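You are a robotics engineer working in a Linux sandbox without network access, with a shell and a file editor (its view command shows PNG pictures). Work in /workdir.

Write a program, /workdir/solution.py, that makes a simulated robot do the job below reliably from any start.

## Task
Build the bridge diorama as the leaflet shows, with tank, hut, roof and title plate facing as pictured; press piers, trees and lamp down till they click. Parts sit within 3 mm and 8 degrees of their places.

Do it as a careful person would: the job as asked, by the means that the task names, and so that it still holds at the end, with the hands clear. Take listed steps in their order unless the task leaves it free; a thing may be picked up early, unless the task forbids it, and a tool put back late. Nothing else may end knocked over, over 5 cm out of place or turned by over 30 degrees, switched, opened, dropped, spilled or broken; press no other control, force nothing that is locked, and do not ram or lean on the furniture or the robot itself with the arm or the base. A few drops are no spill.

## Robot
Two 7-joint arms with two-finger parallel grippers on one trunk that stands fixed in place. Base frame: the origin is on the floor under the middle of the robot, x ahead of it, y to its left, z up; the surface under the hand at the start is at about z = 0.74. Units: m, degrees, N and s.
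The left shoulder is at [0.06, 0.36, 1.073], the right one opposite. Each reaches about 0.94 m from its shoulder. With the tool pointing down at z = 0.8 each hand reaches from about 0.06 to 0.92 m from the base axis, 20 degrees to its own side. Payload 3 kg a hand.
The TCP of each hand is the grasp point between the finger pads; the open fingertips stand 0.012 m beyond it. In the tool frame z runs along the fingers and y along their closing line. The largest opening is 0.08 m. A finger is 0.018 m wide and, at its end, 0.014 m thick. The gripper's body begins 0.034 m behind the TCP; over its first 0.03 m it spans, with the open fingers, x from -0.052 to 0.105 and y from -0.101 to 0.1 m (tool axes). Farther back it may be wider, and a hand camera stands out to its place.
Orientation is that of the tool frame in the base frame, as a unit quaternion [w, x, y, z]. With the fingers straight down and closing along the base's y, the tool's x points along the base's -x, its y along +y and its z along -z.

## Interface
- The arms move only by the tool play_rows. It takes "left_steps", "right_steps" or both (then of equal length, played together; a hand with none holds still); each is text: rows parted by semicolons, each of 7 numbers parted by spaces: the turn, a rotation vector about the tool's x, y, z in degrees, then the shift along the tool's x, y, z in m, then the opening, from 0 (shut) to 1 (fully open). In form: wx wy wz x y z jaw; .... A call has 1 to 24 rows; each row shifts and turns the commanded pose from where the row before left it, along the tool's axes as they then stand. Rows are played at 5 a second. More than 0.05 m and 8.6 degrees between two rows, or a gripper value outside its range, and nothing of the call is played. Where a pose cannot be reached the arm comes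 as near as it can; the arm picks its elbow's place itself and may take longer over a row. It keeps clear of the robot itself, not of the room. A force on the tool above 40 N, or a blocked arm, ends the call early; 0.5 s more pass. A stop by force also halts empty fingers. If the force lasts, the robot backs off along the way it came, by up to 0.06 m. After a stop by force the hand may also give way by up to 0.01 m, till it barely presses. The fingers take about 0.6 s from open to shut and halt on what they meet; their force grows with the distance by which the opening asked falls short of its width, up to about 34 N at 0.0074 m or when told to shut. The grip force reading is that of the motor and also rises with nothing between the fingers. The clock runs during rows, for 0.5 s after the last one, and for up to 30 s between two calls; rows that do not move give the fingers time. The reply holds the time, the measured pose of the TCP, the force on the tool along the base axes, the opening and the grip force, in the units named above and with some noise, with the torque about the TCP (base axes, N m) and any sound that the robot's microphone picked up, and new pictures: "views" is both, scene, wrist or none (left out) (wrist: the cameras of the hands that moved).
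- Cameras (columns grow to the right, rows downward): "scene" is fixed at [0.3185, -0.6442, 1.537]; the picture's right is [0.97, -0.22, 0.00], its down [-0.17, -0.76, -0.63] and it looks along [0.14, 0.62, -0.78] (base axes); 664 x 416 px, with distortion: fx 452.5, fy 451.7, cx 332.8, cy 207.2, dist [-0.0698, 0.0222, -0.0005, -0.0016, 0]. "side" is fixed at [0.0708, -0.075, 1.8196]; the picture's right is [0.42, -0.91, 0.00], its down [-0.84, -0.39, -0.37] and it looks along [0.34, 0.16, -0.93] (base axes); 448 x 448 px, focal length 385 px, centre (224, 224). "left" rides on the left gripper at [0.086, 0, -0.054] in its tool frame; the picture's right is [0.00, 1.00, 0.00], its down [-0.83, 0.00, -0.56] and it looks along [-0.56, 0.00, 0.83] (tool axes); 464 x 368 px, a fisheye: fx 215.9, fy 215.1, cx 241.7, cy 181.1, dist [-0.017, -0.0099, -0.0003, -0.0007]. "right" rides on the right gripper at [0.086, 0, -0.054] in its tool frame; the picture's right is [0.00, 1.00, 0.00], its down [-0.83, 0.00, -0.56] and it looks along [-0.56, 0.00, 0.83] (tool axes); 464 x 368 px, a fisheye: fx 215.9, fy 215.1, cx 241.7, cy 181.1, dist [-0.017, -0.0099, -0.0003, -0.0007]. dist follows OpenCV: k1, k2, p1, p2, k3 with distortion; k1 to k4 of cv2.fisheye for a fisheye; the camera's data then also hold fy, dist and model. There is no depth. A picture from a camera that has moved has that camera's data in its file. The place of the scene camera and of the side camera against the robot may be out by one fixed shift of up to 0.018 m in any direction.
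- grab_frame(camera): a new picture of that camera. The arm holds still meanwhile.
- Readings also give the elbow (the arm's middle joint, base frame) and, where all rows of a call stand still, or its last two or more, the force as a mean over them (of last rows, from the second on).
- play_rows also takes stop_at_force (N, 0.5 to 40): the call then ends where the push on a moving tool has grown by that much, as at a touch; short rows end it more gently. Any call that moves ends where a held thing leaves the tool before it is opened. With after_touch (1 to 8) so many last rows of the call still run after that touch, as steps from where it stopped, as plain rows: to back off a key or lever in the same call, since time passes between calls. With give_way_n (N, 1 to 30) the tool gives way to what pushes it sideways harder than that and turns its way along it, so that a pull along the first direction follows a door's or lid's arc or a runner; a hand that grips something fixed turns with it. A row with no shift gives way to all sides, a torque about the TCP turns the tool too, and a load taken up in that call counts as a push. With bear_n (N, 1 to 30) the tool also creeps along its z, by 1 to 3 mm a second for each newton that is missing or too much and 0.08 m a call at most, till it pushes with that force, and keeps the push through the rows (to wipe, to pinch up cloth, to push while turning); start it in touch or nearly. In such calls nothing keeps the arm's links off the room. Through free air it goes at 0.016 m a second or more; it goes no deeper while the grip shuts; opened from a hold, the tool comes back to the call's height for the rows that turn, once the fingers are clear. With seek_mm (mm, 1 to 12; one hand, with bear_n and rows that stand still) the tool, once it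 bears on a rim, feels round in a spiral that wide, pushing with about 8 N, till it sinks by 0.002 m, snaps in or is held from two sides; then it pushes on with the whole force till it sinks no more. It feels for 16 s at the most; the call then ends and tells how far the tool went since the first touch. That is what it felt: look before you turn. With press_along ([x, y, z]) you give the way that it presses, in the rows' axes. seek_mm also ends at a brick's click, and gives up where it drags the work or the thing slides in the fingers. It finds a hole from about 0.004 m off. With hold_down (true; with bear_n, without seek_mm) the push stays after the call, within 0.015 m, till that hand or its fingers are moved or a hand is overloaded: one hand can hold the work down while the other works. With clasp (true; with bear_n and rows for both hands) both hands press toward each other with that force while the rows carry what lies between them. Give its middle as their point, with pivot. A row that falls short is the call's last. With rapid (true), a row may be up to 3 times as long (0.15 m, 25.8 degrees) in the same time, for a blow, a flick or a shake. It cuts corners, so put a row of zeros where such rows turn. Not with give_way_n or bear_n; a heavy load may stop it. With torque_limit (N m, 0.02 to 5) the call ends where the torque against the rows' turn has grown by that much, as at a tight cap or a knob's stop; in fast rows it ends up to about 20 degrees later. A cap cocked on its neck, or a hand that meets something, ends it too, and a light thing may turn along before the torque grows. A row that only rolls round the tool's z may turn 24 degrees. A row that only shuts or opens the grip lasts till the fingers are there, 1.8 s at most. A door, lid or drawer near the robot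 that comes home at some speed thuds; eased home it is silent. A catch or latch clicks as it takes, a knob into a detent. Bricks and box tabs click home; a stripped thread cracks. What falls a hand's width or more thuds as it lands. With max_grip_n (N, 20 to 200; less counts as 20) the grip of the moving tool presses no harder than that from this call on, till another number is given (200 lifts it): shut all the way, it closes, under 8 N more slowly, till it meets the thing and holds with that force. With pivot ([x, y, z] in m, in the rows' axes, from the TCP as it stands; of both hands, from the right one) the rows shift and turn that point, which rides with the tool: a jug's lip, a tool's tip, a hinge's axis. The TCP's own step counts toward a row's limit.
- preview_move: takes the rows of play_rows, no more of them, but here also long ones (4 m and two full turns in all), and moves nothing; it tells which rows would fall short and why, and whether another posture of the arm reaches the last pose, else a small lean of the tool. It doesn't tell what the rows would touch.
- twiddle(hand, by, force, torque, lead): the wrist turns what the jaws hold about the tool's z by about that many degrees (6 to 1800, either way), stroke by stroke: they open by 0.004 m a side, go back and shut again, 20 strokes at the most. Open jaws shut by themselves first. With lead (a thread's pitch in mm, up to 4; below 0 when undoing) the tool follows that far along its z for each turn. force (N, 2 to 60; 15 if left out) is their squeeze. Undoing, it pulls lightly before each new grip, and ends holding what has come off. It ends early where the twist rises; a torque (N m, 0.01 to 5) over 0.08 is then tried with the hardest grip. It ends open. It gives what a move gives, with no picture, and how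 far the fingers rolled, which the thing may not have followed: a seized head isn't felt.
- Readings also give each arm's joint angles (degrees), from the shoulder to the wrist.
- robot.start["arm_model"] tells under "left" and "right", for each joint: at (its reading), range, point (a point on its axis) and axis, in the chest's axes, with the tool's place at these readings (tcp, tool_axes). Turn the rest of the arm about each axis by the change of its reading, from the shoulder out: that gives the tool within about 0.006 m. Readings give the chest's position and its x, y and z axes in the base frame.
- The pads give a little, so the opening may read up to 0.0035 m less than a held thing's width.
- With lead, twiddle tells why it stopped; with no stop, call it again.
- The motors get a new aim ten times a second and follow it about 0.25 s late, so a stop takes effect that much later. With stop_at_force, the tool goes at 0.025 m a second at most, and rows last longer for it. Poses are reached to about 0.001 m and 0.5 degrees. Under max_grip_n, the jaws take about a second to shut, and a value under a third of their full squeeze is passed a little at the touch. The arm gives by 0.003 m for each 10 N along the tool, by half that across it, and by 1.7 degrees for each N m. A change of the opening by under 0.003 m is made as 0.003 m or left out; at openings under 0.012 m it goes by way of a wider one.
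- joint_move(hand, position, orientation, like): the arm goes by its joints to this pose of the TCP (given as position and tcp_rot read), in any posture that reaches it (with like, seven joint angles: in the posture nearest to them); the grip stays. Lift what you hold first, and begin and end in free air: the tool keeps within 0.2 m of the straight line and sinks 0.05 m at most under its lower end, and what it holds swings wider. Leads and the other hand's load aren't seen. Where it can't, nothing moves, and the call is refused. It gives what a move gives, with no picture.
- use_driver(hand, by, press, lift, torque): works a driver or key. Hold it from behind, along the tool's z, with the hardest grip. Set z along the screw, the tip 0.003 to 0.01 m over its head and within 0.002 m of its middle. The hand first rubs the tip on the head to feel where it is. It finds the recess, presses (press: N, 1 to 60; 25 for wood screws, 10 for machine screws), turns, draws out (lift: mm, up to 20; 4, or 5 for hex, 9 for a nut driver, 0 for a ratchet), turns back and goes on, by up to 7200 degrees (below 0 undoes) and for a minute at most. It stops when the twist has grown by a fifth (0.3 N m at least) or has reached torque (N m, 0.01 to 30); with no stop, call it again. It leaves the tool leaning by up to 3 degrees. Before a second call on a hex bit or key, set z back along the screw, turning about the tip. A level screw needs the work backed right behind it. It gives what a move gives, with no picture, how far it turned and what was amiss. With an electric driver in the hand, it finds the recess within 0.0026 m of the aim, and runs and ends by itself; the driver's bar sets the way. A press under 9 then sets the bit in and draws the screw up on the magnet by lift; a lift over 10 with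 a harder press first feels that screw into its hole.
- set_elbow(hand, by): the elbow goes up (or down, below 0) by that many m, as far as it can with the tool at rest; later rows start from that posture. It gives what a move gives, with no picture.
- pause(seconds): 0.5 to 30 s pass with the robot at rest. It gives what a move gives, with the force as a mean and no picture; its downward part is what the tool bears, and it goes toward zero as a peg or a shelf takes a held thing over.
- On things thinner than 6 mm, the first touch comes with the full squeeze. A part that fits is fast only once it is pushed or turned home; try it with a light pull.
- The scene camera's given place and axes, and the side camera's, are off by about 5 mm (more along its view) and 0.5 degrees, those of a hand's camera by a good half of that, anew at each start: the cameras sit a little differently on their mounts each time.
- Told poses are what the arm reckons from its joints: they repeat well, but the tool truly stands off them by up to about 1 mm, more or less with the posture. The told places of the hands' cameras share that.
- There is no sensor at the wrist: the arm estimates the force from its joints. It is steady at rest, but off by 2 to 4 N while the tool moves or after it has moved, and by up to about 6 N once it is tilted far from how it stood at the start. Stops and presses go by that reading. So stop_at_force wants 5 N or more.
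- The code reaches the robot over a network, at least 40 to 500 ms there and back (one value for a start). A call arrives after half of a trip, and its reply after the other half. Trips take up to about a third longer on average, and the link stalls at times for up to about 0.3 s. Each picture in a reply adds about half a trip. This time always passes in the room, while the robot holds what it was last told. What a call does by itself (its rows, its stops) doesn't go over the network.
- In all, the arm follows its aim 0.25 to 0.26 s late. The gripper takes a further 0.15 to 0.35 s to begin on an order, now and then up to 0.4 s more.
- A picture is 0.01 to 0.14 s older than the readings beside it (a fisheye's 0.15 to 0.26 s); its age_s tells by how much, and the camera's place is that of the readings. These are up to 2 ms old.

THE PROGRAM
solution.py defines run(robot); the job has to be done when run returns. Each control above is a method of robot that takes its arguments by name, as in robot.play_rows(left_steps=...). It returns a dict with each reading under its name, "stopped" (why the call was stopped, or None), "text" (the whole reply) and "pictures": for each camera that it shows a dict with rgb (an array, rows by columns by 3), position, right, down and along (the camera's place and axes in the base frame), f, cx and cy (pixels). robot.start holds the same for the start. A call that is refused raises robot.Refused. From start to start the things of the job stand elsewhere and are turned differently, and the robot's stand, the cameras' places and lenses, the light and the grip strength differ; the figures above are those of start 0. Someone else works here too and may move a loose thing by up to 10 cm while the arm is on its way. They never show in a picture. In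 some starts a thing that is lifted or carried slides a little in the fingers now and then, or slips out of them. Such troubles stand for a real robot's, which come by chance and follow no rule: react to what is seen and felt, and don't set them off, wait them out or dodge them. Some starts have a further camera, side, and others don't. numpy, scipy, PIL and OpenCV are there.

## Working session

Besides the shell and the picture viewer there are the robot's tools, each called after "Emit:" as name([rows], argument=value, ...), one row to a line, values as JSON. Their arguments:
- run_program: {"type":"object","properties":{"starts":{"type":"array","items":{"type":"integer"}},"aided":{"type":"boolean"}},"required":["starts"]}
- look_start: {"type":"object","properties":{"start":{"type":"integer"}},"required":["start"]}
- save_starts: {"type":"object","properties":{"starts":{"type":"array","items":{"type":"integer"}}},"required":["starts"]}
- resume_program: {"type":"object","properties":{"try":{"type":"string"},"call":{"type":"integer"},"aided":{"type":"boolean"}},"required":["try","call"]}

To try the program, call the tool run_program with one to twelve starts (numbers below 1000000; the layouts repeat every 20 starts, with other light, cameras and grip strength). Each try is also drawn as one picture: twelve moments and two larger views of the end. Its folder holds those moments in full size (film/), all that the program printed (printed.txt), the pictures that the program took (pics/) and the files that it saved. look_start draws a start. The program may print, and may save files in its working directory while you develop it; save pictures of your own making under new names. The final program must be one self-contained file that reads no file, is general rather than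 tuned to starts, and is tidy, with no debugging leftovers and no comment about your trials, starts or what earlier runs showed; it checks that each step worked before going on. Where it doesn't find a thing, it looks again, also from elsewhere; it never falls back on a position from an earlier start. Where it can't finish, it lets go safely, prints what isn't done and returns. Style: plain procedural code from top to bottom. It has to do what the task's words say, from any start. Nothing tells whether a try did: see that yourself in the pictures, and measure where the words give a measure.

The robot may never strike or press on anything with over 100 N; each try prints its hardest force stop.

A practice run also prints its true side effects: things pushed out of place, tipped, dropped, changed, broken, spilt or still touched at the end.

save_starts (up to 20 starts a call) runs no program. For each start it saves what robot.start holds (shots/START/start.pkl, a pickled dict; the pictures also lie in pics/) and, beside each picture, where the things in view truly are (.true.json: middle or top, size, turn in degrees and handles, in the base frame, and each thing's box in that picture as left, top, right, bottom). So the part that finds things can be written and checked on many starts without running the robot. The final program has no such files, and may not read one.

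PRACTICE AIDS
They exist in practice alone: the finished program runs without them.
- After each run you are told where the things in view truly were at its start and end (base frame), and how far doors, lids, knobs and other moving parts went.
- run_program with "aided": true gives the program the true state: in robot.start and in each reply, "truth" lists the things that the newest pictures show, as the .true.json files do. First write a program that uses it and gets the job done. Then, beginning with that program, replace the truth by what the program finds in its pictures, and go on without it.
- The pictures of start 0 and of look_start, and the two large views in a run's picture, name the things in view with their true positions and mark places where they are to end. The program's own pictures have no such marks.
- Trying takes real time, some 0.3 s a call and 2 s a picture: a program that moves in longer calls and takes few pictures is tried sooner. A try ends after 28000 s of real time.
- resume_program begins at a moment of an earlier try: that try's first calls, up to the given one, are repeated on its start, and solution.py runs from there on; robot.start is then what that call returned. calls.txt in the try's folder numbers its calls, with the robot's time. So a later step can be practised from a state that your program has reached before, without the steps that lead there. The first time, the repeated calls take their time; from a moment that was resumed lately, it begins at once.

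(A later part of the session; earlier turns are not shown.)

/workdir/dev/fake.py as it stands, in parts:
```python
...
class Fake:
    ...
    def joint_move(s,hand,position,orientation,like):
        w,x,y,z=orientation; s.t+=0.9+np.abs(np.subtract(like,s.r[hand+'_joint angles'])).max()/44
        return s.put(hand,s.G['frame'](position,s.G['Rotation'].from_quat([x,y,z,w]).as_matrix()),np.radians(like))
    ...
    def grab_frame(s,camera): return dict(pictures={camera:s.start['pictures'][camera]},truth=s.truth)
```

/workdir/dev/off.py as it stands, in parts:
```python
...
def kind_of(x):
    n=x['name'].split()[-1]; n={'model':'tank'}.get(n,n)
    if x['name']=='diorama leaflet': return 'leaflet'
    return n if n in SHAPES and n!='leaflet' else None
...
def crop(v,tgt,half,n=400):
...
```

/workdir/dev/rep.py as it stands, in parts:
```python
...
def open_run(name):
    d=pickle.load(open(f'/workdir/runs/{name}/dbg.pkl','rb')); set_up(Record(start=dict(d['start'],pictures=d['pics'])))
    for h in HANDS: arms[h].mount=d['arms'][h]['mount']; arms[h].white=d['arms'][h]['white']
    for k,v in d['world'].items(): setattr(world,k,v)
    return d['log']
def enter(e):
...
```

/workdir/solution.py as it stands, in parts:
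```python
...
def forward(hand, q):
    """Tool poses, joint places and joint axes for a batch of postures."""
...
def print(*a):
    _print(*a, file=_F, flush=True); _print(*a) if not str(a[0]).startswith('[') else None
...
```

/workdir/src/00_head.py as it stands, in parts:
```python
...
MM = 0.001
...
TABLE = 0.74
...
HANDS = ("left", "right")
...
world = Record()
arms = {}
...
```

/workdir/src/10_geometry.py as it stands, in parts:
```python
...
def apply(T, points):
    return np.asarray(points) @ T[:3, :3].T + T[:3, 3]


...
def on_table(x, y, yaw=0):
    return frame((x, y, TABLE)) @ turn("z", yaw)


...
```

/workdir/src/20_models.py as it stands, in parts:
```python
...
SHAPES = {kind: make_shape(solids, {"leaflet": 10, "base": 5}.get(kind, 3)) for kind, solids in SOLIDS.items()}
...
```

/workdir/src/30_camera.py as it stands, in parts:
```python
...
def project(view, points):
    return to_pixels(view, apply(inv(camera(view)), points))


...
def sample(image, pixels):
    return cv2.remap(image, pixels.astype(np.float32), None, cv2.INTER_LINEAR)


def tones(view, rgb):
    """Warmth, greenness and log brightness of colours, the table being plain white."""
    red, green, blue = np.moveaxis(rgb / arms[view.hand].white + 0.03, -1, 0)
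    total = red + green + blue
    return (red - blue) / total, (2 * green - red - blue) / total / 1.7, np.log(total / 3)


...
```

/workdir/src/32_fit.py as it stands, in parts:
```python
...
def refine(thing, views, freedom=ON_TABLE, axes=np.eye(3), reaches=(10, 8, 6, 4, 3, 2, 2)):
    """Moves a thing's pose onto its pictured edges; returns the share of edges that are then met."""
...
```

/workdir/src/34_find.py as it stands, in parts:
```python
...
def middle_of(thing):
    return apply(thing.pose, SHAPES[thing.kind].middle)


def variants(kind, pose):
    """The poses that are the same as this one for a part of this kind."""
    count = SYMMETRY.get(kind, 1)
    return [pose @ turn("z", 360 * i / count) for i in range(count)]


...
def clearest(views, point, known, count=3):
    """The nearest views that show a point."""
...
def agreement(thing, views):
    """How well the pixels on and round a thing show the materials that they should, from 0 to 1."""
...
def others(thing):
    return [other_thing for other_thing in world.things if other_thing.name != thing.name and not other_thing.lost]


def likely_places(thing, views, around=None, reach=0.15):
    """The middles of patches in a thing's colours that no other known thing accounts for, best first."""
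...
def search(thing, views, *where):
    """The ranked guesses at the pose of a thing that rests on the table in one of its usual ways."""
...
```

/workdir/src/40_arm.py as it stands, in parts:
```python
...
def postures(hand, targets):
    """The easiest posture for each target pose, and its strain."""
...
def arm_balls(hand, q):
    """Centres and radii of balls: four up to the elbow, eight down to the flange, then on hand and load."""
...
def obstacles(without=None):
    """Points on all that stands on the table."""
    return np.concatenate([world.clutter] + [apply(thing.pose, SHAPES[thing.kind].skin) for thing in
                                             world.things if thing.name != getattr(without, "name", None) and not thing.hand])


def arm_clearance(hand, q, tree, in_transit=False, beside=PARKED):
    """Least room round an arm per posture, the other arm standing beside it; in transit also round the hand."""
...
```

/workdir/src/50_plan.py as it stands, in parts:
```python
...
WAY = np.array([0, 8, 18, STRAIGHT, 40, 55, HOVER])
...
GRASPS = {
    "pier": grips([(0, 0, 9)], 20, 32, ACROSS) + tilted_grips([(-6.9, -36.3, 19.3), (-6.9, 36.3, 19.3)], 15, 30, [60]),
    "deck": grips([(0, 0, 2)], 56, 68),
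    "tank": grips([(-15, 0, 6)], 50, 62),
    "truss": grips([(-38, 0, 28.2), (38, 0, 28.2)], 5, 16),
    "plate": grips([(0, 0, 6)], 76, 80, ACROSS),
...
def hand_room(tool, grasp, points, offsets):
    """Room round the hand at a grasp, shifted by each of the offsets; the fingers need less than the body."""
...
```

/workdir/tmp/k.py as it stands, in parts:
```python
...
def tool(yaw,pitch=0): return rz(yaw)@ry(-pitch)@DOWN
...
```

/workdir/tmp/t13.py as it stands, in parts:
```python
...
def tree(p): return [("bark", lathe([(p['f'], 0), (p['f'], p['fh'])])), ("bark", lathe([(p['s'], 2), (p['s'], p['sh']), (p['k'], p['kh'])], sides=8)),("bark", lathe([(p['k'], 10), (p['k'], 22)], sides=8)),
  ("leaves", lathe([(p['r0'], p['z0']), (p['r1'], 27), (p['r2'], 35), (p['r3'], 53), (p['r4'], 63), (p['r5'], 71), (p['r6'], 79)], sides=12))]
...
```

View /workdir/tmp/a.png

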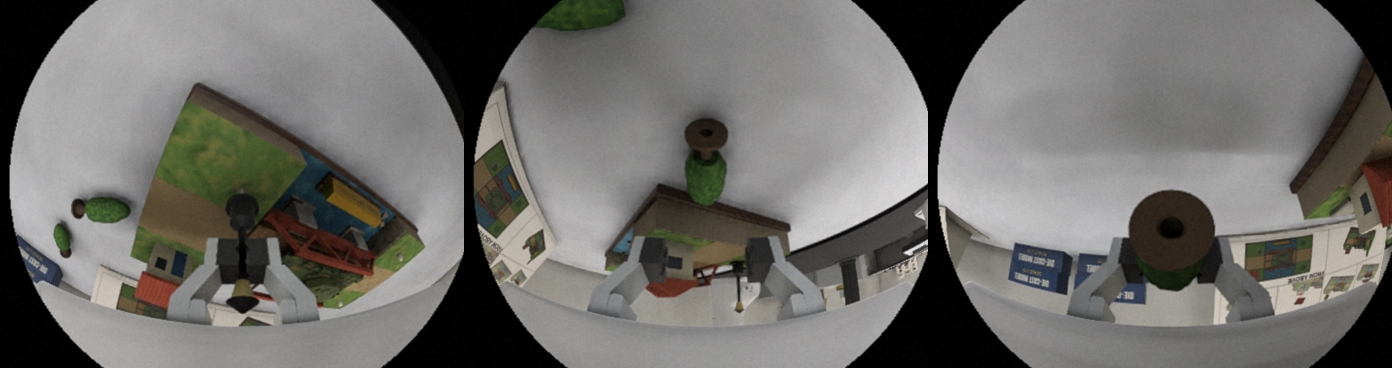

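```bash
cd /workdir && export OMP_NUM_THREADS=1 OPENBLAS_NUM_THREADS=1 && cat > tmp/t82.py <<'E'
exec(open('/workdir/dev/rep.py').read())
L=open_run('022_start50')
v=enter(L[77]); q1=L[77]['reading']['left_joint angles']
x,y,z,w=Rotation.from_matrix(v.tool[:3,:3]).as_quat().tolist()
open('solution.py','w').write(f'''
import numpy as np
def hut(r):
    t=r.get('truth',[]); t=t['things'] if isinstance(t,dict) else t
    print(r['time'],r['left_position'],r['left_joint angles'],r['left_contact_force'],[(x['centre'],x['tilt']) for x in t if 'hut' in x['name']], r.get('heard'))
def run(robot):
    hut(robot.start)
    hut(robot.grab_frame(camera='scene'))
    r=robot.joint_move(hand='left',position={v.tool[:3,3].tolist()},orientation={[w,x,y,z]},like={q1})
    hut(r); print(r['text'][-600:])
    hut(robot.grab_frame(camera='scene'))
''')
E
python tmp/t82.py; cat solution.py
```

```text
import numpy as np
def hut(r):
    t=r.get('truth',[]); t=t['things'] if isinstance(t,dict) else t
    print(r['time'],r['left_position'],r['left_joint angles'],r['left_contact_force'],[(x['centre'],x['tilt']) for x in t if 'hut' in x['name']], r.get('heard'))
def run(robot):
    hut(robot.start)
    hut(robot.grab_frame(camera='scene'))
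    r=robot.joint_move(hand='left',position=[0.4382, -0.2294, 0.8251],orientation=[0.19204905230707586, -0.0012497474659634864, 0.98138429272476, 0.0006852972697225421],like=[62.1, 41.6, -3.1, 98.2, -32.5, 33.2, 86.5])
    hut(r); print(r['text'][-600:])
    hut(robot.grab_frame(camera='scene'))
```

Emit:
resume_program(try="022_start50", call=406, aided=true)

```text
start 50: the program crashed; ended at 813 s after 1 calls; force stops 0; side effects: dio tree0 is still touched; picture: runs/023_start50/film.png
truly, at the start (base frame, m): diorama base middle [0.411, 0.05, 0.765], turned -90.0 degrees; bridge truss middle [0.498, 0.319, 0.757], turned -81.0 degrees; bridge truss middle [0.557, 0.403, 0.757], turned -107.0 degrees; bridge deck middle [0.379, 0.314, 0.745], turned -176.0 degrees; guard hut middle [0.242, 0.054, 0.757], turned 50.0 degrees; hut roof middle [0.366, -0.198, 0.751], turned -80.0 degrees; title plate middle [0.261, -0.02, 0.749], turned 169.0 degrees; forest green model middle [0.32, -0.381, 0.757], turned -75.0 degrees; bridge pier middle [0.245, 0.196, 0.75], turned -153.0 degrees; model tree middle [0.481, -0.157, 0.753], turned -58.0 degrees; bridge pier middle [0.272, 0.412, 0.75], turned -178.0 degrees; model tree middle [0.605, -0.229, 0.753], turned 2.0 degrees; model street lamp middle [0.455, -0.37, 0.748], turned -10.0 degrees; diorama leaflet middle [0.72, 0.056, 0.873], turned -86.0 degrees; yellow flock jar middle [0.786, 0.37, 0.776], turned -74.0 degrees; blue retail carton middle [0.806, -0.353, 0.815], turned -92.0 degrees
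truly, at the end (base frame, m): diorama base middle [0.411, 0.05, 0.765], turned -90.0 degrees; bridge truss middle [0.447, 0.05, 0.791], turned -90.0 degrees; bridge truss middle [0.375, 0.05, 0.791], turned 90.0 degrees; bridge deck middle [0.411, 0.05, 0.78], turned 90.0 degrees; guard hut middle [0.468, -0.07, 0.799], turned -90.0 degrees; hut roof middle [0.467, -0.071, 0.82], turned -90.0 degrees; title plate middle [0.339, 0.05, 0.763], turned -90.0 degrees; forest green model middle [0.411, 0.042, 0.798], turned -90.0 degrees; bridge pier middle [0.411, 0.09, 0.767], turned 90.0 degrees; model tree middle [0.481, -0.157, 0.824], turned -129.0 degrees; bridge pier middle [0.411, 0.01, 0.767], turned -90.0 degrees; model tree middle [0.605, -0.229, 0.753], turned 2.0 degrees; model street lamp middle [0.365, -0.052, 0.816], turned 31.0 degrees; diorama leaflet middle [0.72, 0.056, 0.873], turned -86.0 degrees; blue retail carton middle [0.806, -0.353, 0.815], turned -92.0 degrees; blue retail carton middle [0.806, -0.35, 0.765], turned -88.0 degrees
truly, parts that move: green gift box lid flap turns from 90 (shut) to 0 (open) degrees: 0 at the start, 0 to 0 on the way, 0 at the end; green gift box lid turns from 90 (shut) to 0 (open) degrees: 0 at the start, 0 to 0 on the way, 0 at the end
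811.9 [0.4782, -0.1534, 0.826] [45.1, 51.5, 9.1, 74.4, -9.7, 76.8, -181.6] [0.4, -1.4, -0.2] [([0.468, -0.07, 0.799], 0), ([0.467, -0.071, 0.82], 0)] None
Traceback (most recent call last):
  File "solution.py", line 8, in run
    hut(robot.grab_frame(camera='scene'))
    ~~~^^^^^^^^^^^^^^^^^^^^^^^^^^^^^^^^^^
  File "solution.py", line 5, in hut
    print(r['time'],r['left_position'],r['left_joint angles'],r['left_contact_force'],[(x['centre'],x['tilt']) for x in t if 'hut' in x['name']], r.get('heard'))
          ~^^^^^^^^
KeyError: 'time'
```

```bash
cd /workdir && sed -i "s/print(r\['time'\],r\['left_position'\],r\['left_joint angles'\],r\['left_contact_force'\]/print(r.get('time'),r.get('left_position'),r.get('left_joint angles'),r.get('left_contact_force')/" solution.py && cat solution.py | head -6
```

```text
import numpy as np
def hut(r):
    t=r.get('truth',[]); t=t['things'] if isinstance(t,dict) else t
    print(r.get('time'),r.get('left_position'),r.get('left_joint angles'),r.get('left_contact_force'),[(x['centre'],x['tilt']) for x in t if 'hut' in x['name']], r.get('heard'))
def run(robot):
```

Emit:
resume_program(try="022_start50", call=406, aided=true)

```text
start 50: the program ran to its end; ended at 821 s after 3 calls; force stops 0; side effects: dio tree0 is still touched; picture: runs/024_start50/film.png
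truly, at the start (base frame, m): diorama base middle [0.411, 0.05, 0.765], turned -90.0 degrees; bridge truss middle [0.498, 0.319, 0.757], turned -81.0 degrees; bridge truss middle [0.557, 0.403, 0.757], turned -107.0 degrees; bridge deck middle [0.379, 0.314, 0.745], turned -176.0 degrees; guard hut middle [0.242, 0.054, 0.757], turned 50.0 degrees; hut roof middle [0.366, -0.198, 0.751], turned -80.0 degrees; title plate middle [0.261, -0.02, 0.749], turned 169.0 degrees; forest green model middle [0.32, -0.381, 0.757], turned -75.0 degrees; bridge pier middle [0.245, 0.196, 0.75], turned -153.0 degrees; model tree middle [0.481, -0.157, 0.753], turned -58.0 degrees; bridge pier middle [0.272, 0.412, 0.75], turned -178.0 degrees; model tree middle [0.605, -0.229, 0.753], turned 2.0 degrees; model street lamp middle [0.455, -0.37, 0.748], turned -10.0 degrees; diorama leaflet middle [0.72, 0.056, 0.873], turned -86.0 degrees; yellow flock jar middle [0.786, 0.37, 0.776], turned -74.0 degrees; blue retail carton middle [0.806, -0.353, 0.815], turned -92.0 degrees
truly, at the end (base frame, m): diorama base middle [0.411, 0.05, 0.765], turned -90.0 degrees; bridge truss middle [0.447, 0.05, 0.791], turned -90.0 degrees; bridge truss middle [0.375, 0.05, 0.791], turned 90.0 degrees; bridge deck middle [0.411, 0.05, 0.78], turned 90.0 degrees; guard hut middle [0.423, -0.08, 0.802], turned -65.0 degrees; hut roof middle [0.402, -0.09, 0.804], turned -66.0 degrees; title plate middle [0.339, 0.05, 0.763], turned -90.0 degrees; forest green model middle [0.411, 0.042, 0.798], turned -90.0 degrees; model tree middle [0.434, -0.229, 0.823], turned -103.0 degrees; bridge pier middle [0.411, 0.01, 0.767], turned -90.0 degrees; model tree middle [0.605, -0.229, 0.753], turned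 2.0 degrees; model street lamp middle [0.365, -0.052, 0.816], turned 31.0 degrees; blue retail carton middle [0.806, -0.353, 0.815], turned -92.0 degrees; blue retail carton middle [0.806, -0.35, 0.765], turned -88.0 degrees; diorama leaflet middle [0.72, 0.056, 0.873], turned -86.0 degrees
811.9 [0.4782, -0.1534, 0.826] [45.1, 51.5, 9.1, 74.4, -9.7, 76.8, -181.6] [0.4, -1.4, -0.2] [([0.468, -0.07, 0.799], 0), ([0.467, -0.071, 0.82], 0)] None
None None None None [([0.468, -0.07, 0.799], 0), ([0.467, -0.071, 0.82], 0)] None
819.8 [0.4381, -0.229, 0.8245] [62.0, 41.6, -3.1, 98.3, -32.6, 33.1, 86.5] [-0.1, 0.0, 1.0] [([0.423, -0.08, 0.802], 83), ([0.402, -0.09, 0.804], 91)] None
]
left_moment: [0.09, 0.05, -0.14]
left_finger_gap: 0.0258
left_grasp_force: 42.8
left_joint angles: [62.0, 41.6, -3.1, 98.3, -32.6, 33.1, 86.5]
left_elbow: [0.1911, 0.122, 1.2551]
right_position: [0.4976, -0.4953, 1.2407]
right_tcp_rot: [-0.033, 0.874, -0.446, 0.191]
right_contact_force: [-1.0, -0.1, -0.1]
right_moment: [-0.1, -0.02, 0.09]
right_finger_gap: 0.0323
right_grasp_force: 0.0
right_joint angles: [-14.7, -31.5, -2.0, 131.7, -1.4, 57.4, -142.0]
right_elbow: [-0.0321, -0.3389, 1.386]
chest position: [0.0, -0.0001, 1.0731]
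chest axes: [[1.0, 0.0, 0.0], [0.0, 1.0, 0.0], [0.0, 0.0, 1.0]]
None None None None [([0.423, -0.08, 0.802], 83), ([0.402, -0.09, 0.804], 91)] None
```

```bash
cd /workdir && ls runs/024_start50 runs/024_start50/film; python -c "
import cv2,glob
for f in sorted(glob.glob('runs/024_start50/film/*')): print(f,cv2.imread(f).shape if f.endswith('png') else '')"
```

```text
runs/024_start50:
calls.txt
film
film.png
pics
printed.txt
solution.py

runs/024_start50/film:
00_810s.png
01_810s.png
02_812s.png
03_812s.png
04_812s.png
05_812s.png
06_820s.png
07_820s.png
08_820s.png
09_820s.png
10_821s.png
11_821s.png
runs/024_start50/film/00_810s.png (400, 640, 3)
runs/024_start50/film/01_810s.png (400, 640, 3)
runs/024_start50/film/02_812s.png (400, 640, 3)
runs/024_start50/film/03_812s.png (400, 640, 3)
runs/024_start50/film/04_812s.png (400, 640, 3)
runs/024_start50/film/05_812s.png (400, 640, 3)
runs/024_start50/film/06_820s.png (400, 640, 3)
runs/024_start50/film/07_820s.png (400, 640, 3)
runs/024_start50/film/08_820s.png (400, 640, 3)
runs/024_start50/film/09_820s.png (400, 640, 3)
runs/024_start50/film/10_821s.png (400, 640, 3)
runs/024_start50/film/11_821s.png (400, 640, 3)
```

View /workdir/runs/024_start50/film.png

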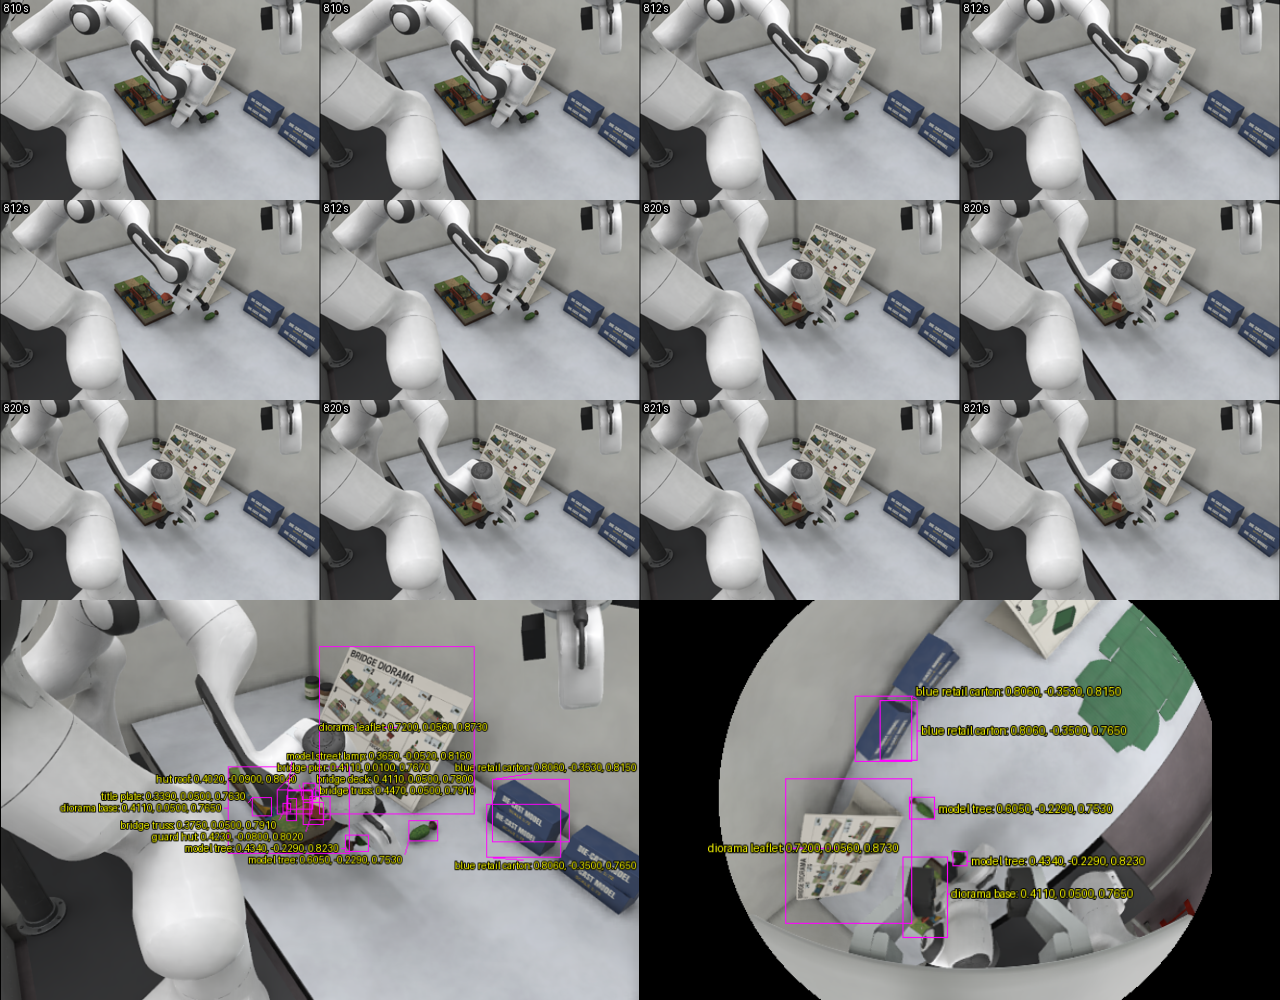

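```bash
cd /workdir && export OMP_NUM_THREADS=1 OPENBLAS_NUM_THREADS=1 && cat > tmp/t82.py <<'E'
exec(open('/workdir/dev/rep.py').read())
L=open_run('022_start50')
v=enter(L[77]); q1=np.array(L[77]['reading']['left_joint angles']); q0=np.array([45.1, 51.5, 9.1, 74.4, -9.7, 76.8, -181.6])
qs=np.linspace(q0,q1,13)[1:]; Ts=forward('left',np.radians(qs))[0]; W=[]
for q,T in zip(qs,Ts):
    x,y,z,w=Rotation.from_matrix(T[:3,:3]).as_quat().tolist(); W.append(dict(hand='left',position=T[:3,3].tolist(),orientation=[w,x,y,z],like=q.tolist()))
open('solution.py','w').write(f'''
import numpy as np
def hut(r):
    t=r.get('truth',[]); t=t['things'] if isinstance(t,dict) else t
    print(r.get('time'),r.get('left_position'),r.get('left_joint angles'),[(x['centre'],x['tilt']) for x in t if 'hut' in x['name']], r.get('heard'))
def run(robot):
    for k in {W}:
        hut(robot.joint_move(**k))
''')
E
python tmp/t82.py
```

```text
(no output)
```

Emit:
resume_program(try="022_start50", call=406, aided=true)

```text
start 50: the program ran to its end; ended at 831 s after 12 calls; force stops 0; side effects: dio tree0 is still touched; picture: runs/025_start50/film.png
truly, at the start (base frame, m): diorama base middle [0.411, 0.05, 0.765], turned -90.0 degrees; bridge truss middle [0.498, 0.319, 0.757], turned -81.0 degrees; bridge truss middle [0.557, 0.403, 0.757], turned -107.0 degrees; bridge deck middle [0.379, 0.314, 0.745], turned -176.0 degrees; guard hut middle [0.242, 0.054, 0.757], turned 50.0 degrees; hut roof middle [0.366, -0.198, 0.751], turned -80.0 degrees; title plate middle [0.261, -0.02, 0.749], turned 169.0 degrees; forest green model middle [0.32, -0.381, 0.757], turned -75.0 degrees; bridge pier middle [0.245, 0.196, 0.75], turned -153.0 degrees; model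 tree middle [0.481, -0.157, 0.753], turned -58.0 degrees; bridge pier middle [0.272, 0.412, 0.75], turned -178.0 degrees; model tree middle [0.605, -0.229, 0.753], turned 2.0 degrees; model street lamp middle [0.455, -0.37, 0.748], turned -10.0 degrees; diorama leaflet middle [0.72, 0.056, 0.873], turned -86.0 degrees; yellow flock jar middle [0.786, 0.37, 0.776], turned -74.0 degrees; blue retail carton middle [0.806, -0.353, 0.815], turned -92.0 degrees
truly, at the end (base frame, m): diorama base middle [0.411, 0.05, 0.765], turned -90.0 degrees; bridge truss middle [0.447, 0.05, 0.791], turned -90.0 degrees; bridge truss middle [0.375, 0.05, 0.791], turned 90.0 degrees; bridge deck middle [0.411, 0.05, 0.78], turned 90.0 degrees; guard hut middle [0.468, -0.07, 0.799], turned -90.0 degrees; hut roof middle [0.467, -0.071, 0.82], turned -90.0 degrees; title plate middle [0.339, 0.05, 0.763], turned -90.0 degrees; forest green model middle [0.411, 0.042, 0.798], turned -90.0 degrees; model tree middle [0.434, -0.23, 0.823], turned -124.0 degrees; bridge pier middle [0.411, 0.01, 0.767], turned -90.0 degrees; model tree middle [0.605, -0.229, 0.753], turned 2.0 degrees; model street lamp middle [0.365, -0.052, 0.816], turned 31.0 degrees; blue retail carton middle [0.806, -0.353, 0.815], turned -92.0 degrees; blue retail carton middle [0.806, -0.35, 0.765], turned -88.0 degrees; diorama leaflet middle [0.72, 0.056, 0.873], turned -86.0 degrees
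813.5 [0.4797, -0.1581, 0.8228] [45.9, 50.8, 9.0, 76.3, -12.3, 73.3, -159.2] [([0.468, -0.07, 0.799], 0), ([0.467, -0.071, 0.82], 0)] None
815.1 [0.48, -0.1644, 0.8208] [48.3, 49.7, 6.5, 78.5, -13.1, 69.3, -137.3] [([0.468, -0.07, 0.799], 0), ([0.467, -0.071, 0.82], 0)] None
816.7 [0.4799, -0.1704, 0.8187] [48.4, 49.2, 7.4, 80.3, -16.7, 66.2, -114.1] [([0.468, -0.07, 0.799], 0), ([0.467, -0.071, 0.82], 0)] None
818.3 [0.4802, -0.1762, 0.8182] [51.9, 47.9, 3.4, 82.7, -16.0, 61.7, -93.2] [([0.468, -0.07, 0.799], 0), ([0.467, -0.071, 0.82], 0)] None
820.0 [0.4781, -0.1832, 0.8174] [51.6, 47.6, 4.8, 83.9, -19.8, 59.2, -69.9] [([0.468, -0.07, 0.799], 0), ([0.467, -0.071, 0.82], 0)] None
821.5 [0.4756, -0.1892, 0.8177] [52.8, 46.5, 4.0, 86.5, -22.1, 55.0, -47.0] [([0.468, -0.07, 0.799], 0), ([0.467, -0.071, 0.82], 0)] None
823.1 [0.4723, -0.1966, 0.8178] [54.5, 45.9, 2.6, 88.0, -23.7, 51.8, -25.0] [([0.468, -0.07, 0.799], 0), ([0.467, -0.071, 0.82], 0)] None
824.8 [0.4676, -0.2035, 0.8196] [56.1, 44.9, 1.4, 90.2, -25.3, 48.0, -2.9] [([0.468, -0.07, 0.799], 0), ([0.467, -0.071, 0.82], 0)] None
826.3 [0.4618, -0.2107, 0.8202] [58.0, 44.1, -0.2, 92.2, -27.0, 44.1, 19.5] [([0.468, -0.07, 0.799], 0), ([0.467, -0.071, 0.82], 0)] None
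827.9 [0.4557, -0.2163, 0.8216] [59.3, 43.3, -1.2, 94.2, -28.6, 40.6, 41.6] [([0.468, -0.07, 0.799], 0), ([0.467, -0.071, 0.82], 0)] None
829.5 [0.4477, -0.2234, 0.824] [61.0, 42.4, -2.5, 96.2, -30.2, 36.7, 63.5] [([0.468, -0.07, 0.799], 0), ([0.467, -0.071, 0.82], 0)] None
831.2 [0.4381, -0.2298, 0.8254] [62.3, 41.6, -3.3, 98.2, -32.6, 33.3, 86.4] [([0.468, -0.07, 0.799], 0), ([0.467, -0.071, 0.82], 0)] None
```

```bash
cd /workdir && export OMP_NUM_THREADS=1 OPENBLAS_NUM_THREADS=1 && sed -i 's/np.linspace(q0,q1,13)/np.linspace(q0,q1,int(sys.argv[1])+1)/' tmp/t82.py && python tmp/t82.py 2
```

```text
(no output)
```

Emit:
resume_program(try="022_start50", call=406, aided=true)

```text
start 50: the program ran to its end; ended at 821 s after 2 calls; force stops 0; side effects: dio tree0 is still touched; picture: runs/026_start50/film.png
truly, at the start (base frame, m): diorama base middle [0.411, 0.05, 0.765], turned -90.0 degrees; bridge truss middle [0.498, 0.319, 0.757], turned -81.0 degrees; bridge truss middle [0.557, 0.403, 0.757], turned -107.0 degrees; bridge deck middle [0.379, 0.314, 0.745], turned -176.0 degrees; guard hut middle [0.242, 0.054, 0.757], turned 50.0 degrees; hut roof middle [0.366, -0.198, 0.751], turned -80.0 degrees; title plate middle [0.261, -0.02, 0.749], turned 169.0 degrees; forest green model middle [0.32, -0.381, 0.757], turned -75.0 degrees; bridge pier middle [0.245, 0.196, 0.75], turned -153.0 degrees; model tree middle [0.481, -0.157, 0.753], turned -58.0 degrees; bridge pier middle [0.272, 0.412, 0.75], turned -178.0 degrees; model tree middle [0.605, -0.229, 0.753], turned 2.0 degrees; model street lamp middle [0.455, -0.37, 0.748], turned -10.0 degrees; diorama leaflet middle [0.72, 0.056, 0.873], turned -86.0 degrees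; yellow flock jar middle [0.786, 0.37, 0.776], turned -74.0 degrees; blue retail carton middle [0.806, -0.353, 0.815], turned -92.0 degrees
truly, at the end (base frame, m): diorama base middle [0.411, 0.05, 0.765], turned -90.0 degrees; bridge truss middle [0.447, 0.05, 0.791], turned -90.0 degrees; bridge truss middle [0.375, 0.05, 0.791], turned 90.0 degrees; bridge deck middle [0.411, 0.05, 0.78], turned 90.0 degrees; guard hut middle [0.468, -0.07, 0.799], turned -90.0 degrees; hut roof middle [0.467, -0.071, 0.82], turned -90.0 degrees; title plate middle [0.339, 0.05, 0.763], turned -90.0 degrees; forest green model middle [0.411, 0.042, 0.798], turned -90.0 degrees; model tree middle [0.434, -0.229, 0.823], turned -126.0 degrees; bridge pier middle [0.411, 0.01, 0.767], turned -90.0 degrees; model tree middle [0.605, -0.229, 0.753], turned 2.0 degrees; model street lamp middle [0.365, -0.052, 0.816], turned 31.0 degrees; blue retail carton middle [0.806, -0.353, 0.815], turned -92.0 degrees; blue retail carton middle [0.806, -0.35, 0.765], turned -88.0 degrees; diorama leaflet middle [0.72, 0.056, 0.873], turned -86.0 degrees
816.1 [0.4751, -0.1896, 0.8176] [52.9, 46.6, 4.0, 86.3, -21.9, 55.2, -47.3] [([0.468, -0.07, 0.799], 0), ([0.467, -0.071, 0.82], 0)] None
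820.5 [0.4382, -0.229, 0.8248] [62.4, 41.6, -3.4, 98.3, -32.6, 33.2, 86.6] [([0.468, -0.07, 0.799], 0), ([0.467, -0.071, 0.82], 0)] None
```

```bash
cd /workdir && export OMP_NUM_THREADS=1 OPENBLAS_NUM_THREADS=1 && cat > tmp/t83.py <<'E'
exec(open('/workdir/dev/rep.py').read())
import re
rows=[]
for run in sorted(glob.glob('runs/022_*')):
    L=open_run(run[5:]); C=[l.split() for l in open(run+'/calls.txt')]
    ref=[int(re.match(r'\[(\d+)',l)[1]) for l in open(run+'/log.txt') if 'REFUSED joint' in l]
    for a,b in zip(L,L[1:]):
        if a['hand']!=b['hand'] or 'pick' not in a['stack'] or 'look_at_load' not in b['stack']: continue
        h=a['hand']; q0=np.array(a['reading'][h+'_joint angles']); q1=np.array(b['reading'][h+'_joint angles'])
        r=[c for c in ref if a['call']<c<b['call']]; off=sum(c<a['call'] for c in ref)
        cs=C[a['call']-off-1:b['call']-off-len(r)]; jm=[i for i,c in enumerate(cs) if c[-1]=='joint_move']
        Ts=forward(h,np.radians(np.linspace(q0,q1,20)))[0]; z=Ts[:,2,3]
        if r: print(run[5:],'REFUSED',q0,q1-q0,'sink',round((min(z[0],z[-1])-z.min())/MM))
        elif len(jm)==1: rows.append((np.abs(q1-q0).max(),float(cs[jm[0]][1])-float(cs[jm[0]-1][1]),np.abs(q1-q0).argmax(),np.abs(q1-q0)[:6].max(),int(run[-2:])))
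rows=np.array(sorted(rows)); np.set_printoptions(precision=1)
print(np.c_[rows,rows[:,1]-rows[:,0]/44][::1][rows[:,0]>120])
E
python tmp/t83.py
```

```text
022_start46 REFUSED [ 59.   35.8 -71.3 161.8  19.6  20.4  95.2] [ -65.6  -23.1   59.3  -10.5  -88.4   41.7 -114. ] sink 48
022_start46 REFUSED [  23.6   -0.6    2.1  167.2  132.5   22.3 -161.5] [-19.   27.7   8.  -43.4 -98.4  58.2 184.5] sink 0
022_start46 REFUSED [  0.3   4.  -11.6 162.7  61.5  43.6  18.8] [  21.5   24.9   21.4  -49.6  -64.2   44.7 -194.8] sink 0
022_start47 REFUSED [ -7.   23.7   1.4 132.3  15.2  68.6   9.3] [  18.1    0.8    8.4  -10.8   -3.5   10.7 -174.7] sink 0
022_start50 REFUSED [  48.6    8.1   23.2  153.7  -36.    46.2 -196.4] [-40.8   0.8 -14.7   3.1  77.   23.3 208.4] sink 4
022_start50 REFUSED [ -4.3  35.8  -0.1 109.4   4.4  80.3   3.5] [  13.5  -19.9    6.9   25.8    6.1   -5.4 -173.7] sink 0
022_start50 REFUSED [  12.7   13.9    6.5  141.5    2.6   46.2 -173.1] [ -9.6  12.3  -0.6 -13.7  18.1  45.1 185.3] sink 4
022_start51 REFUSED [  15.4   29.    14.5  118.7   16.3   46.1 -134.4] [ -3.  -21.1  -7.   22.1  85.2  24.3 225.4] sink 0
[[127.    3.9   6.   18.5  47.    1. ]
 [127.4   3.8   6.   29.9  45.    0.9]
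 [128.3   4.2   6.   13.4  42.    1.3]
 [132.5   5.2   6.   42.4  51.    2.2]
 [136.7   4.2   6.   27.9  47.    1.1]
 [140.    5.4   6.   38.7  51.    2.2]
 [141.4   4.2   6.   41.2  45.    1. ]
 [148.    5.6   6.   71.   43.    2.2]
 [152.7   5.4   6.   72.8  48.    1.9]
 [155.6   5.6   6.   32.   42.    2.1]
 [160.    5.5   6.   21.   45.    1.9]
 [167.6   5.    6.   13.9  42.    1.2]
 [169.3   5.6   6.   44.6  48.    1.8]
 [169.9   5.3   6.   42.3  51.    1.4]
 [176.9   5.3   6.   36.   44.    1.3]
 [189.    6.    6.   30.8  51.    1.7]
 [189.4   5.8   6.   16.5  46.    1.5]
 [199.6   6.3   6.   30.4  47.    1.8]
 [268.1   7.5   6.   48.2  50.    1.4]
 [277.3   7.6   6.   60.2  50.    1.3]]
```

```bash
cd /workdir && export OMP_NUM_THREADS=1 OPENBLAS_NUM_THREADS=1 && cat > tmp/map.py <<'E'
def topmap(extra=()):
    S=900; im=np.full((int(1.1*S),int(1.7*S),3),255,np.uint8)
    def px(P): P=np.atleast_2d(P); return np.c_[(0.95-P[:,1])*S,(1.2-P[:,0])*S].astype(int)
    for P,col in [(world.clutter,None)]+[(apply(t.pose,SHAPES[t.kind].skin),(0,140,0) if not t.lost else (0,200,255)) for t in world.things]+[(P,(0,0,255)) for P in extra]:
        o=np.argsort(P[:,2])
        for p,z in zip(px(P)[o],P[o,2]): cv2.circle(im,tuple(p.tolist()),4 if col is None else 1,col or (255,int(220-min(220,(z-TABLE)*1500)),int(220-min(220,(z-TABLE)*1500))),-1)
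    cv2.rectangle(im,tuple(px([world.front,world.left])[0].tolist()),tuple(px([world.back,world.right])[0].tolist()),(0,0,0),1)
    return im
E
cat > tmp/t84.py <<'E'
exec(open('/workdir/dev/rep.py').read()); exec(open('/workdir/tmp/map.py').read())
L=open_run('022_start43'); v=enter(L[80])
for h in HANDS: arms[h].q=np.radians(world.reading[h+'_joint angles'])
t=[t for t in world.things if t.kind=='truss' and t.seat is None][0]
im=topmap(); pic=cv2.imdecode(L[80]['pic']['rgb'],1)[...,::-1]; im[-368:,-464:]=pic
cv2.imwrite('tmp/a.png',im)
pts=obstacles(t); tree=cKDTree(pts)
for g in GRASPS['truss']:
  for pose in variants('truss',t.pose)[:1]:
    T=pose@g.pose; q,c=postures('left',[T]); ce,r=arm_balls('left',q); d=tree.query(ce[0])[0]-r
    print(T[:3,3],T[:3,2],T[:3,0],c,'arm',arm_clearance('left',q,tree)/MM,d[4:12].argmin()+4,'hand',round(hand_room(T,g,pts,np.outer(WAY,(0,0,1))*MM)/MM,1))
E
python tmp/t84.py
```

```text
[0.66 0.25 0.78] [ 0.  0. -1.] [ 0.62 -0.78 -0.  ] [inf] arm [21.04] 11 hand -10.2
[0.66 0.25 0.78] [ 0.  0. -1.] [-0.62  0.78  0.  ] [0.05] arm [21.05] 11 hand -6.2
[0.66 0.25 0.78] [-0.16  0.2  -0.97] [ 0.6  -0.76 -0.26] [1.4] arm [-15.92] 10 hand -10.6
[0.66 0.25 0.78] [-0.16  0.2  -0.97] [-0.6   0.76  0.26] [0.09] arm [-15.92] 10 hand -7.0
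[0.66 0.25 0.78] [ 0.16 -0.2  -0.97] [ 0.6  -0.76  0.26] [0.7] arm [53.35] 11 hand -7.0
[0.66 0.25 0.78] [ 0.16 -0.2  -0.97] [-0.6   0.76 -0.26] [0.11] arm [53.35] 11 hand -7.0
[0.66 0.25 0.78] [-0.31  0.39 -0.87] [ 0.54 -0.68 -0.5 ] [1.2] arm [-57.86] 10 hand -23.2
[0.66 0.25 0.78] [-0.31  0.39 -0.87] [-0.54  0.68  0.5 ] [0.14] arm [-57.86] 10 hand -23.2
[0.66 0.25 0.78] [ 0.31 -0.39 -0.87] [ 0.54 -0.68  0.5 ] [0.71] arm [54.42] 11 hand -7.0
[0.66 0.25 0.78] [ 0.31 -0.39 -0.87] [-0.54  0.68 -0.5 ] [0.55] arm [54.42] 11 hand -7.0
[0.62 0.31 0.78] [ 0.  0. -1.] [ 0.62 -0.78 -0.  ] [inf] arm [70.34] 11 hand -6.2
[0.62 0.31 0.78] [ 0.  0. -1.] [-0.62  0.78  0.  ] [0.03] arm [70.34] 11 hand -6.2
[0.62 0.31 0.78] [-0.16  0.2  -0.97] [ 0.6  -0.76 -0.26] [inf] arm [55.74] 10 hand -7.0
[0.62 0.31 0.78] [-0.16  0.2  -0.97] [-0.6   0.76  0.26] [0.07] arm [55.74] 10 hand -7.0
[0.62 0.31 0.78] [ 0.16 -0.2  -0.97] [ 0.6  -0.76  0.26] [0.28] arm [70.21] 11 hand -6.6
[0.62 0.31 0.78] [ 0.16 -0.2  -0.97] [-0.6   0.76 -0.26] [0.16] arm [70.21] 11 hand -6.6
[0.62 0.31 0.78] [-0.31  0.39 -0.87] [ 0.54 -0.68 -0.5 ] [1.22] arm [-7.86] 9 hand -7.0
[0.62 0.31 0.78] [-0.31  0.39 -0.87] [-0.54  0.68  0.5 ] [0.13] arm [-7.86] 9 hand -7.0
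[0.62 0.31 0.78] [ 0.31 -0.39 -0.87] [ 0.54 -0.68  0.5 ] [1.03] arm [69.39] 11 hand -5.8
[0.62 0.31 0.78] [ 0.31 -0.39 -0.87] [-0.54  0.68 -0.5 ] [0.76] arm [69.39] 11 hand -5.8
```

View /workdir/tmp/a.png

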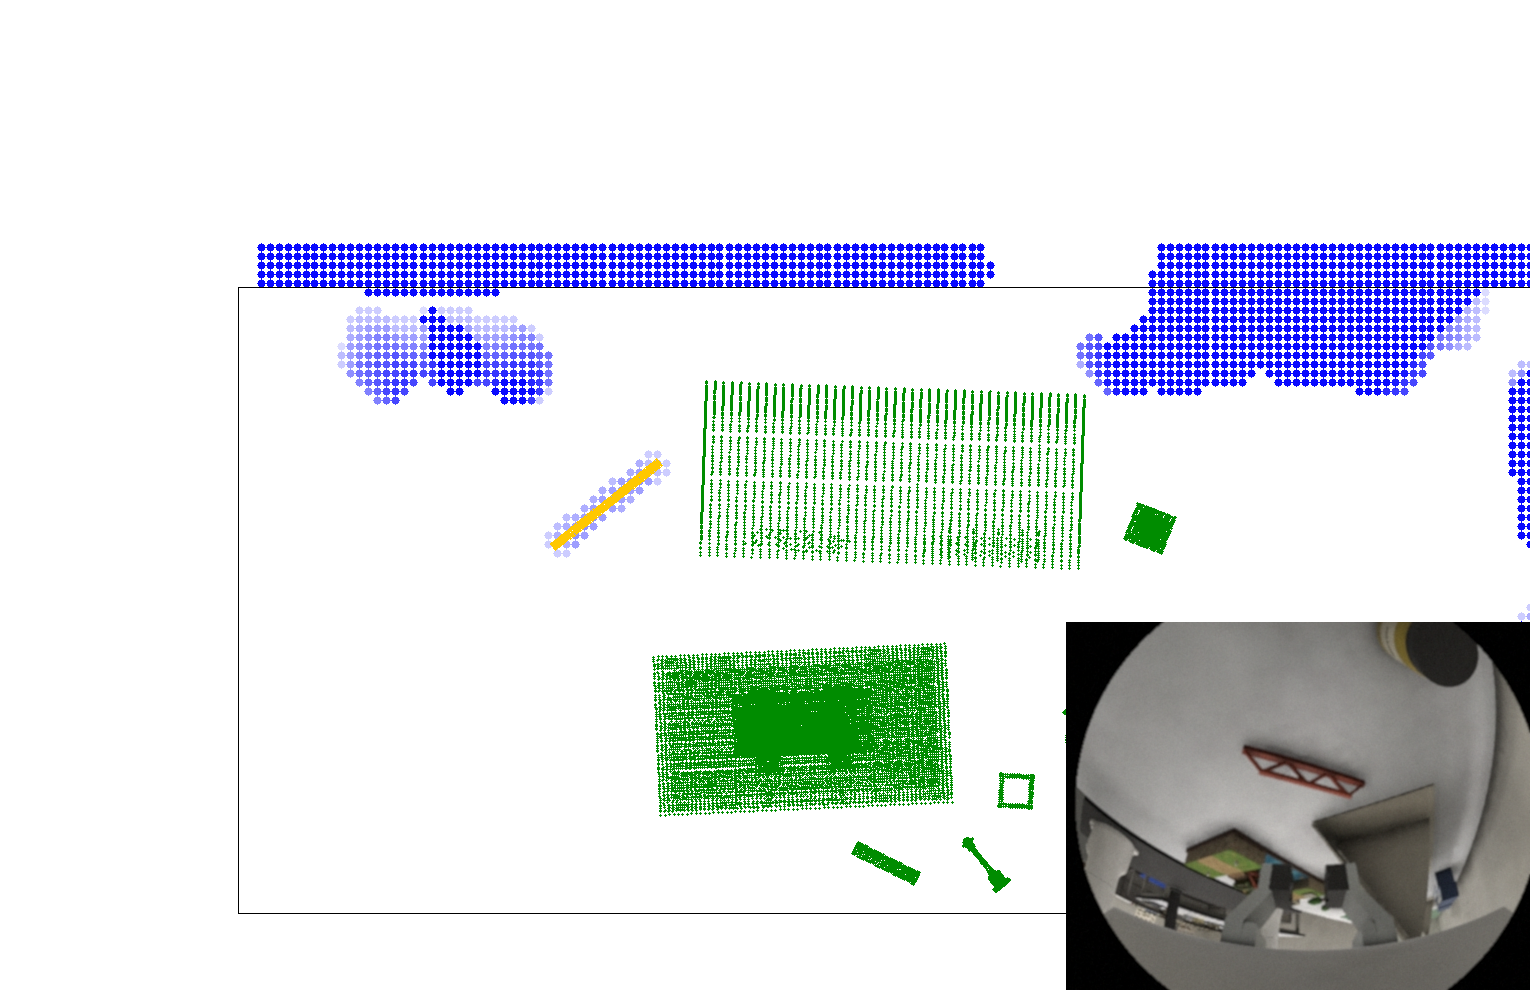

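```bash
cd /workdir && export OMP_NUM_THREADS=1 OPENBLAS_NUM_THREADS=1 && cat > tmp/t85.py <<'E'
# survey errors over runs
exec(open('/workdir/dev/rep.py').read())
for run in sorted(glob.glob('runs/022_*')+glob.glob('runs/020_*')):
    L=open_run(run[5:]); n=next(i for i,e in enumerate(L) if 'survey' not in e['stack'] and len(e['things'])>5); enter(L[n])
    T={}
    for e in L[:n]:
        for x in e['truth']: T[(x['name'],tuple(np.round(x['centre'],2)))]=x
    out=[]
    for t in world.things:
        c=[x for x in T.values() if kind_of(x)==t.kind]
        d=min([np.linalg.norm(np.array(x['centre'])-middle_of(t)) for x in c],default=9)/MM
        if d>6: out.append((t.kind,round(d),middle_of(t)))
    print(run[5:],n,len(world.things),out)
E
python tmp/t85.py
```

```text
020_start40 20 14 []
020_start41 20 14 []
022_start42 20 14 []
022_start43 32 13 []
022_start44 20 14 []
022_start45 20 14 []
022_start46 20 14 []
022_start47 20 14 []
022_start48 20 14 []
022_start49 32 13 []
022_start50 20 14 []
022_start51 20 14 []
```

```bash
cd /workdir && export OMP_NUM_THREADS=1 OPENBLAS_NUM_THREADS=1 && cat > tmp/t86.py <<'E'
exec(open('/workdir/dev/rep.py').read())
L=open_run('022_start43'); views=[enter(e) for e in L[:32]]; enter(L[33])
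print([t.kind for t in world.things])
t=Record(kind='truss',name=99,lost=False)
print(likely_places(t,views))
print([(round(q,2),apply(p,SHAPES['truss'].middle)) for q,p in search(t,views)])
ims=[]
for c,yaw in (((.639,.276),-52),((.487,.381),-79)):
    t=Record(kind='truss',name=[x.name for x in world.things if x.kind=='truss'][0],lost=False,pose=on_table(*c,yaw))
    near=clearest(views,middle_of(t),others(t))
    for v in near+[enter(L[54])]:
        g=Record(**vars(t)); print(v.hand,round(refine(g,[v]),2),round(agreement(g,[v]),2)); ims.append(crop(v,middle_of(t),0.09,380)[0])
        P=project(v,apply(t.pose,np.array([(x,0,3.5) for x in range(-60,60,10)])*MM)); print(np.median(tones(v,sample(v.rgb,P[None])[0]),1))
cv2.imwrite('tmp/a.png',np.vstack([np.hstack(ims[:4]),np.hstack(ims[4:])]))
E
python tmp/t86.py
```

```text
['base', 'leaflet', 'deck', 'tank', 'roof', 'truss', 'plate', 'tree', 'tree', 'pier', 'pier', 'hut', 'lamp']
[array([0.62, 0.27, 0.77])]
[(0.32, array([0.64, 0.28, 0.76])), (0.31, array([0.64, 0.28, 0.76]))]
left 0.25 0.46
[ 0.24 -0.1  -1.06]
left 0.24 0.4
[ 0.24 -0.1  -0.99]
right 0.26 0.39
[ 0.2  -0.08 -1.02]
left 0.38 0.65
[ 0.3  -0.12 -1.08]
right 0.34 0.49
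[ 0.29 -0.11 -1.31]
right 0.34 0.61
[ 0.29 -0.11 -1.13]
left 0.23 0.49
[ 0.25 -0.1  -1.12]
left 0.33 0.6
[ 0.31 -0.12 -0.88]
```

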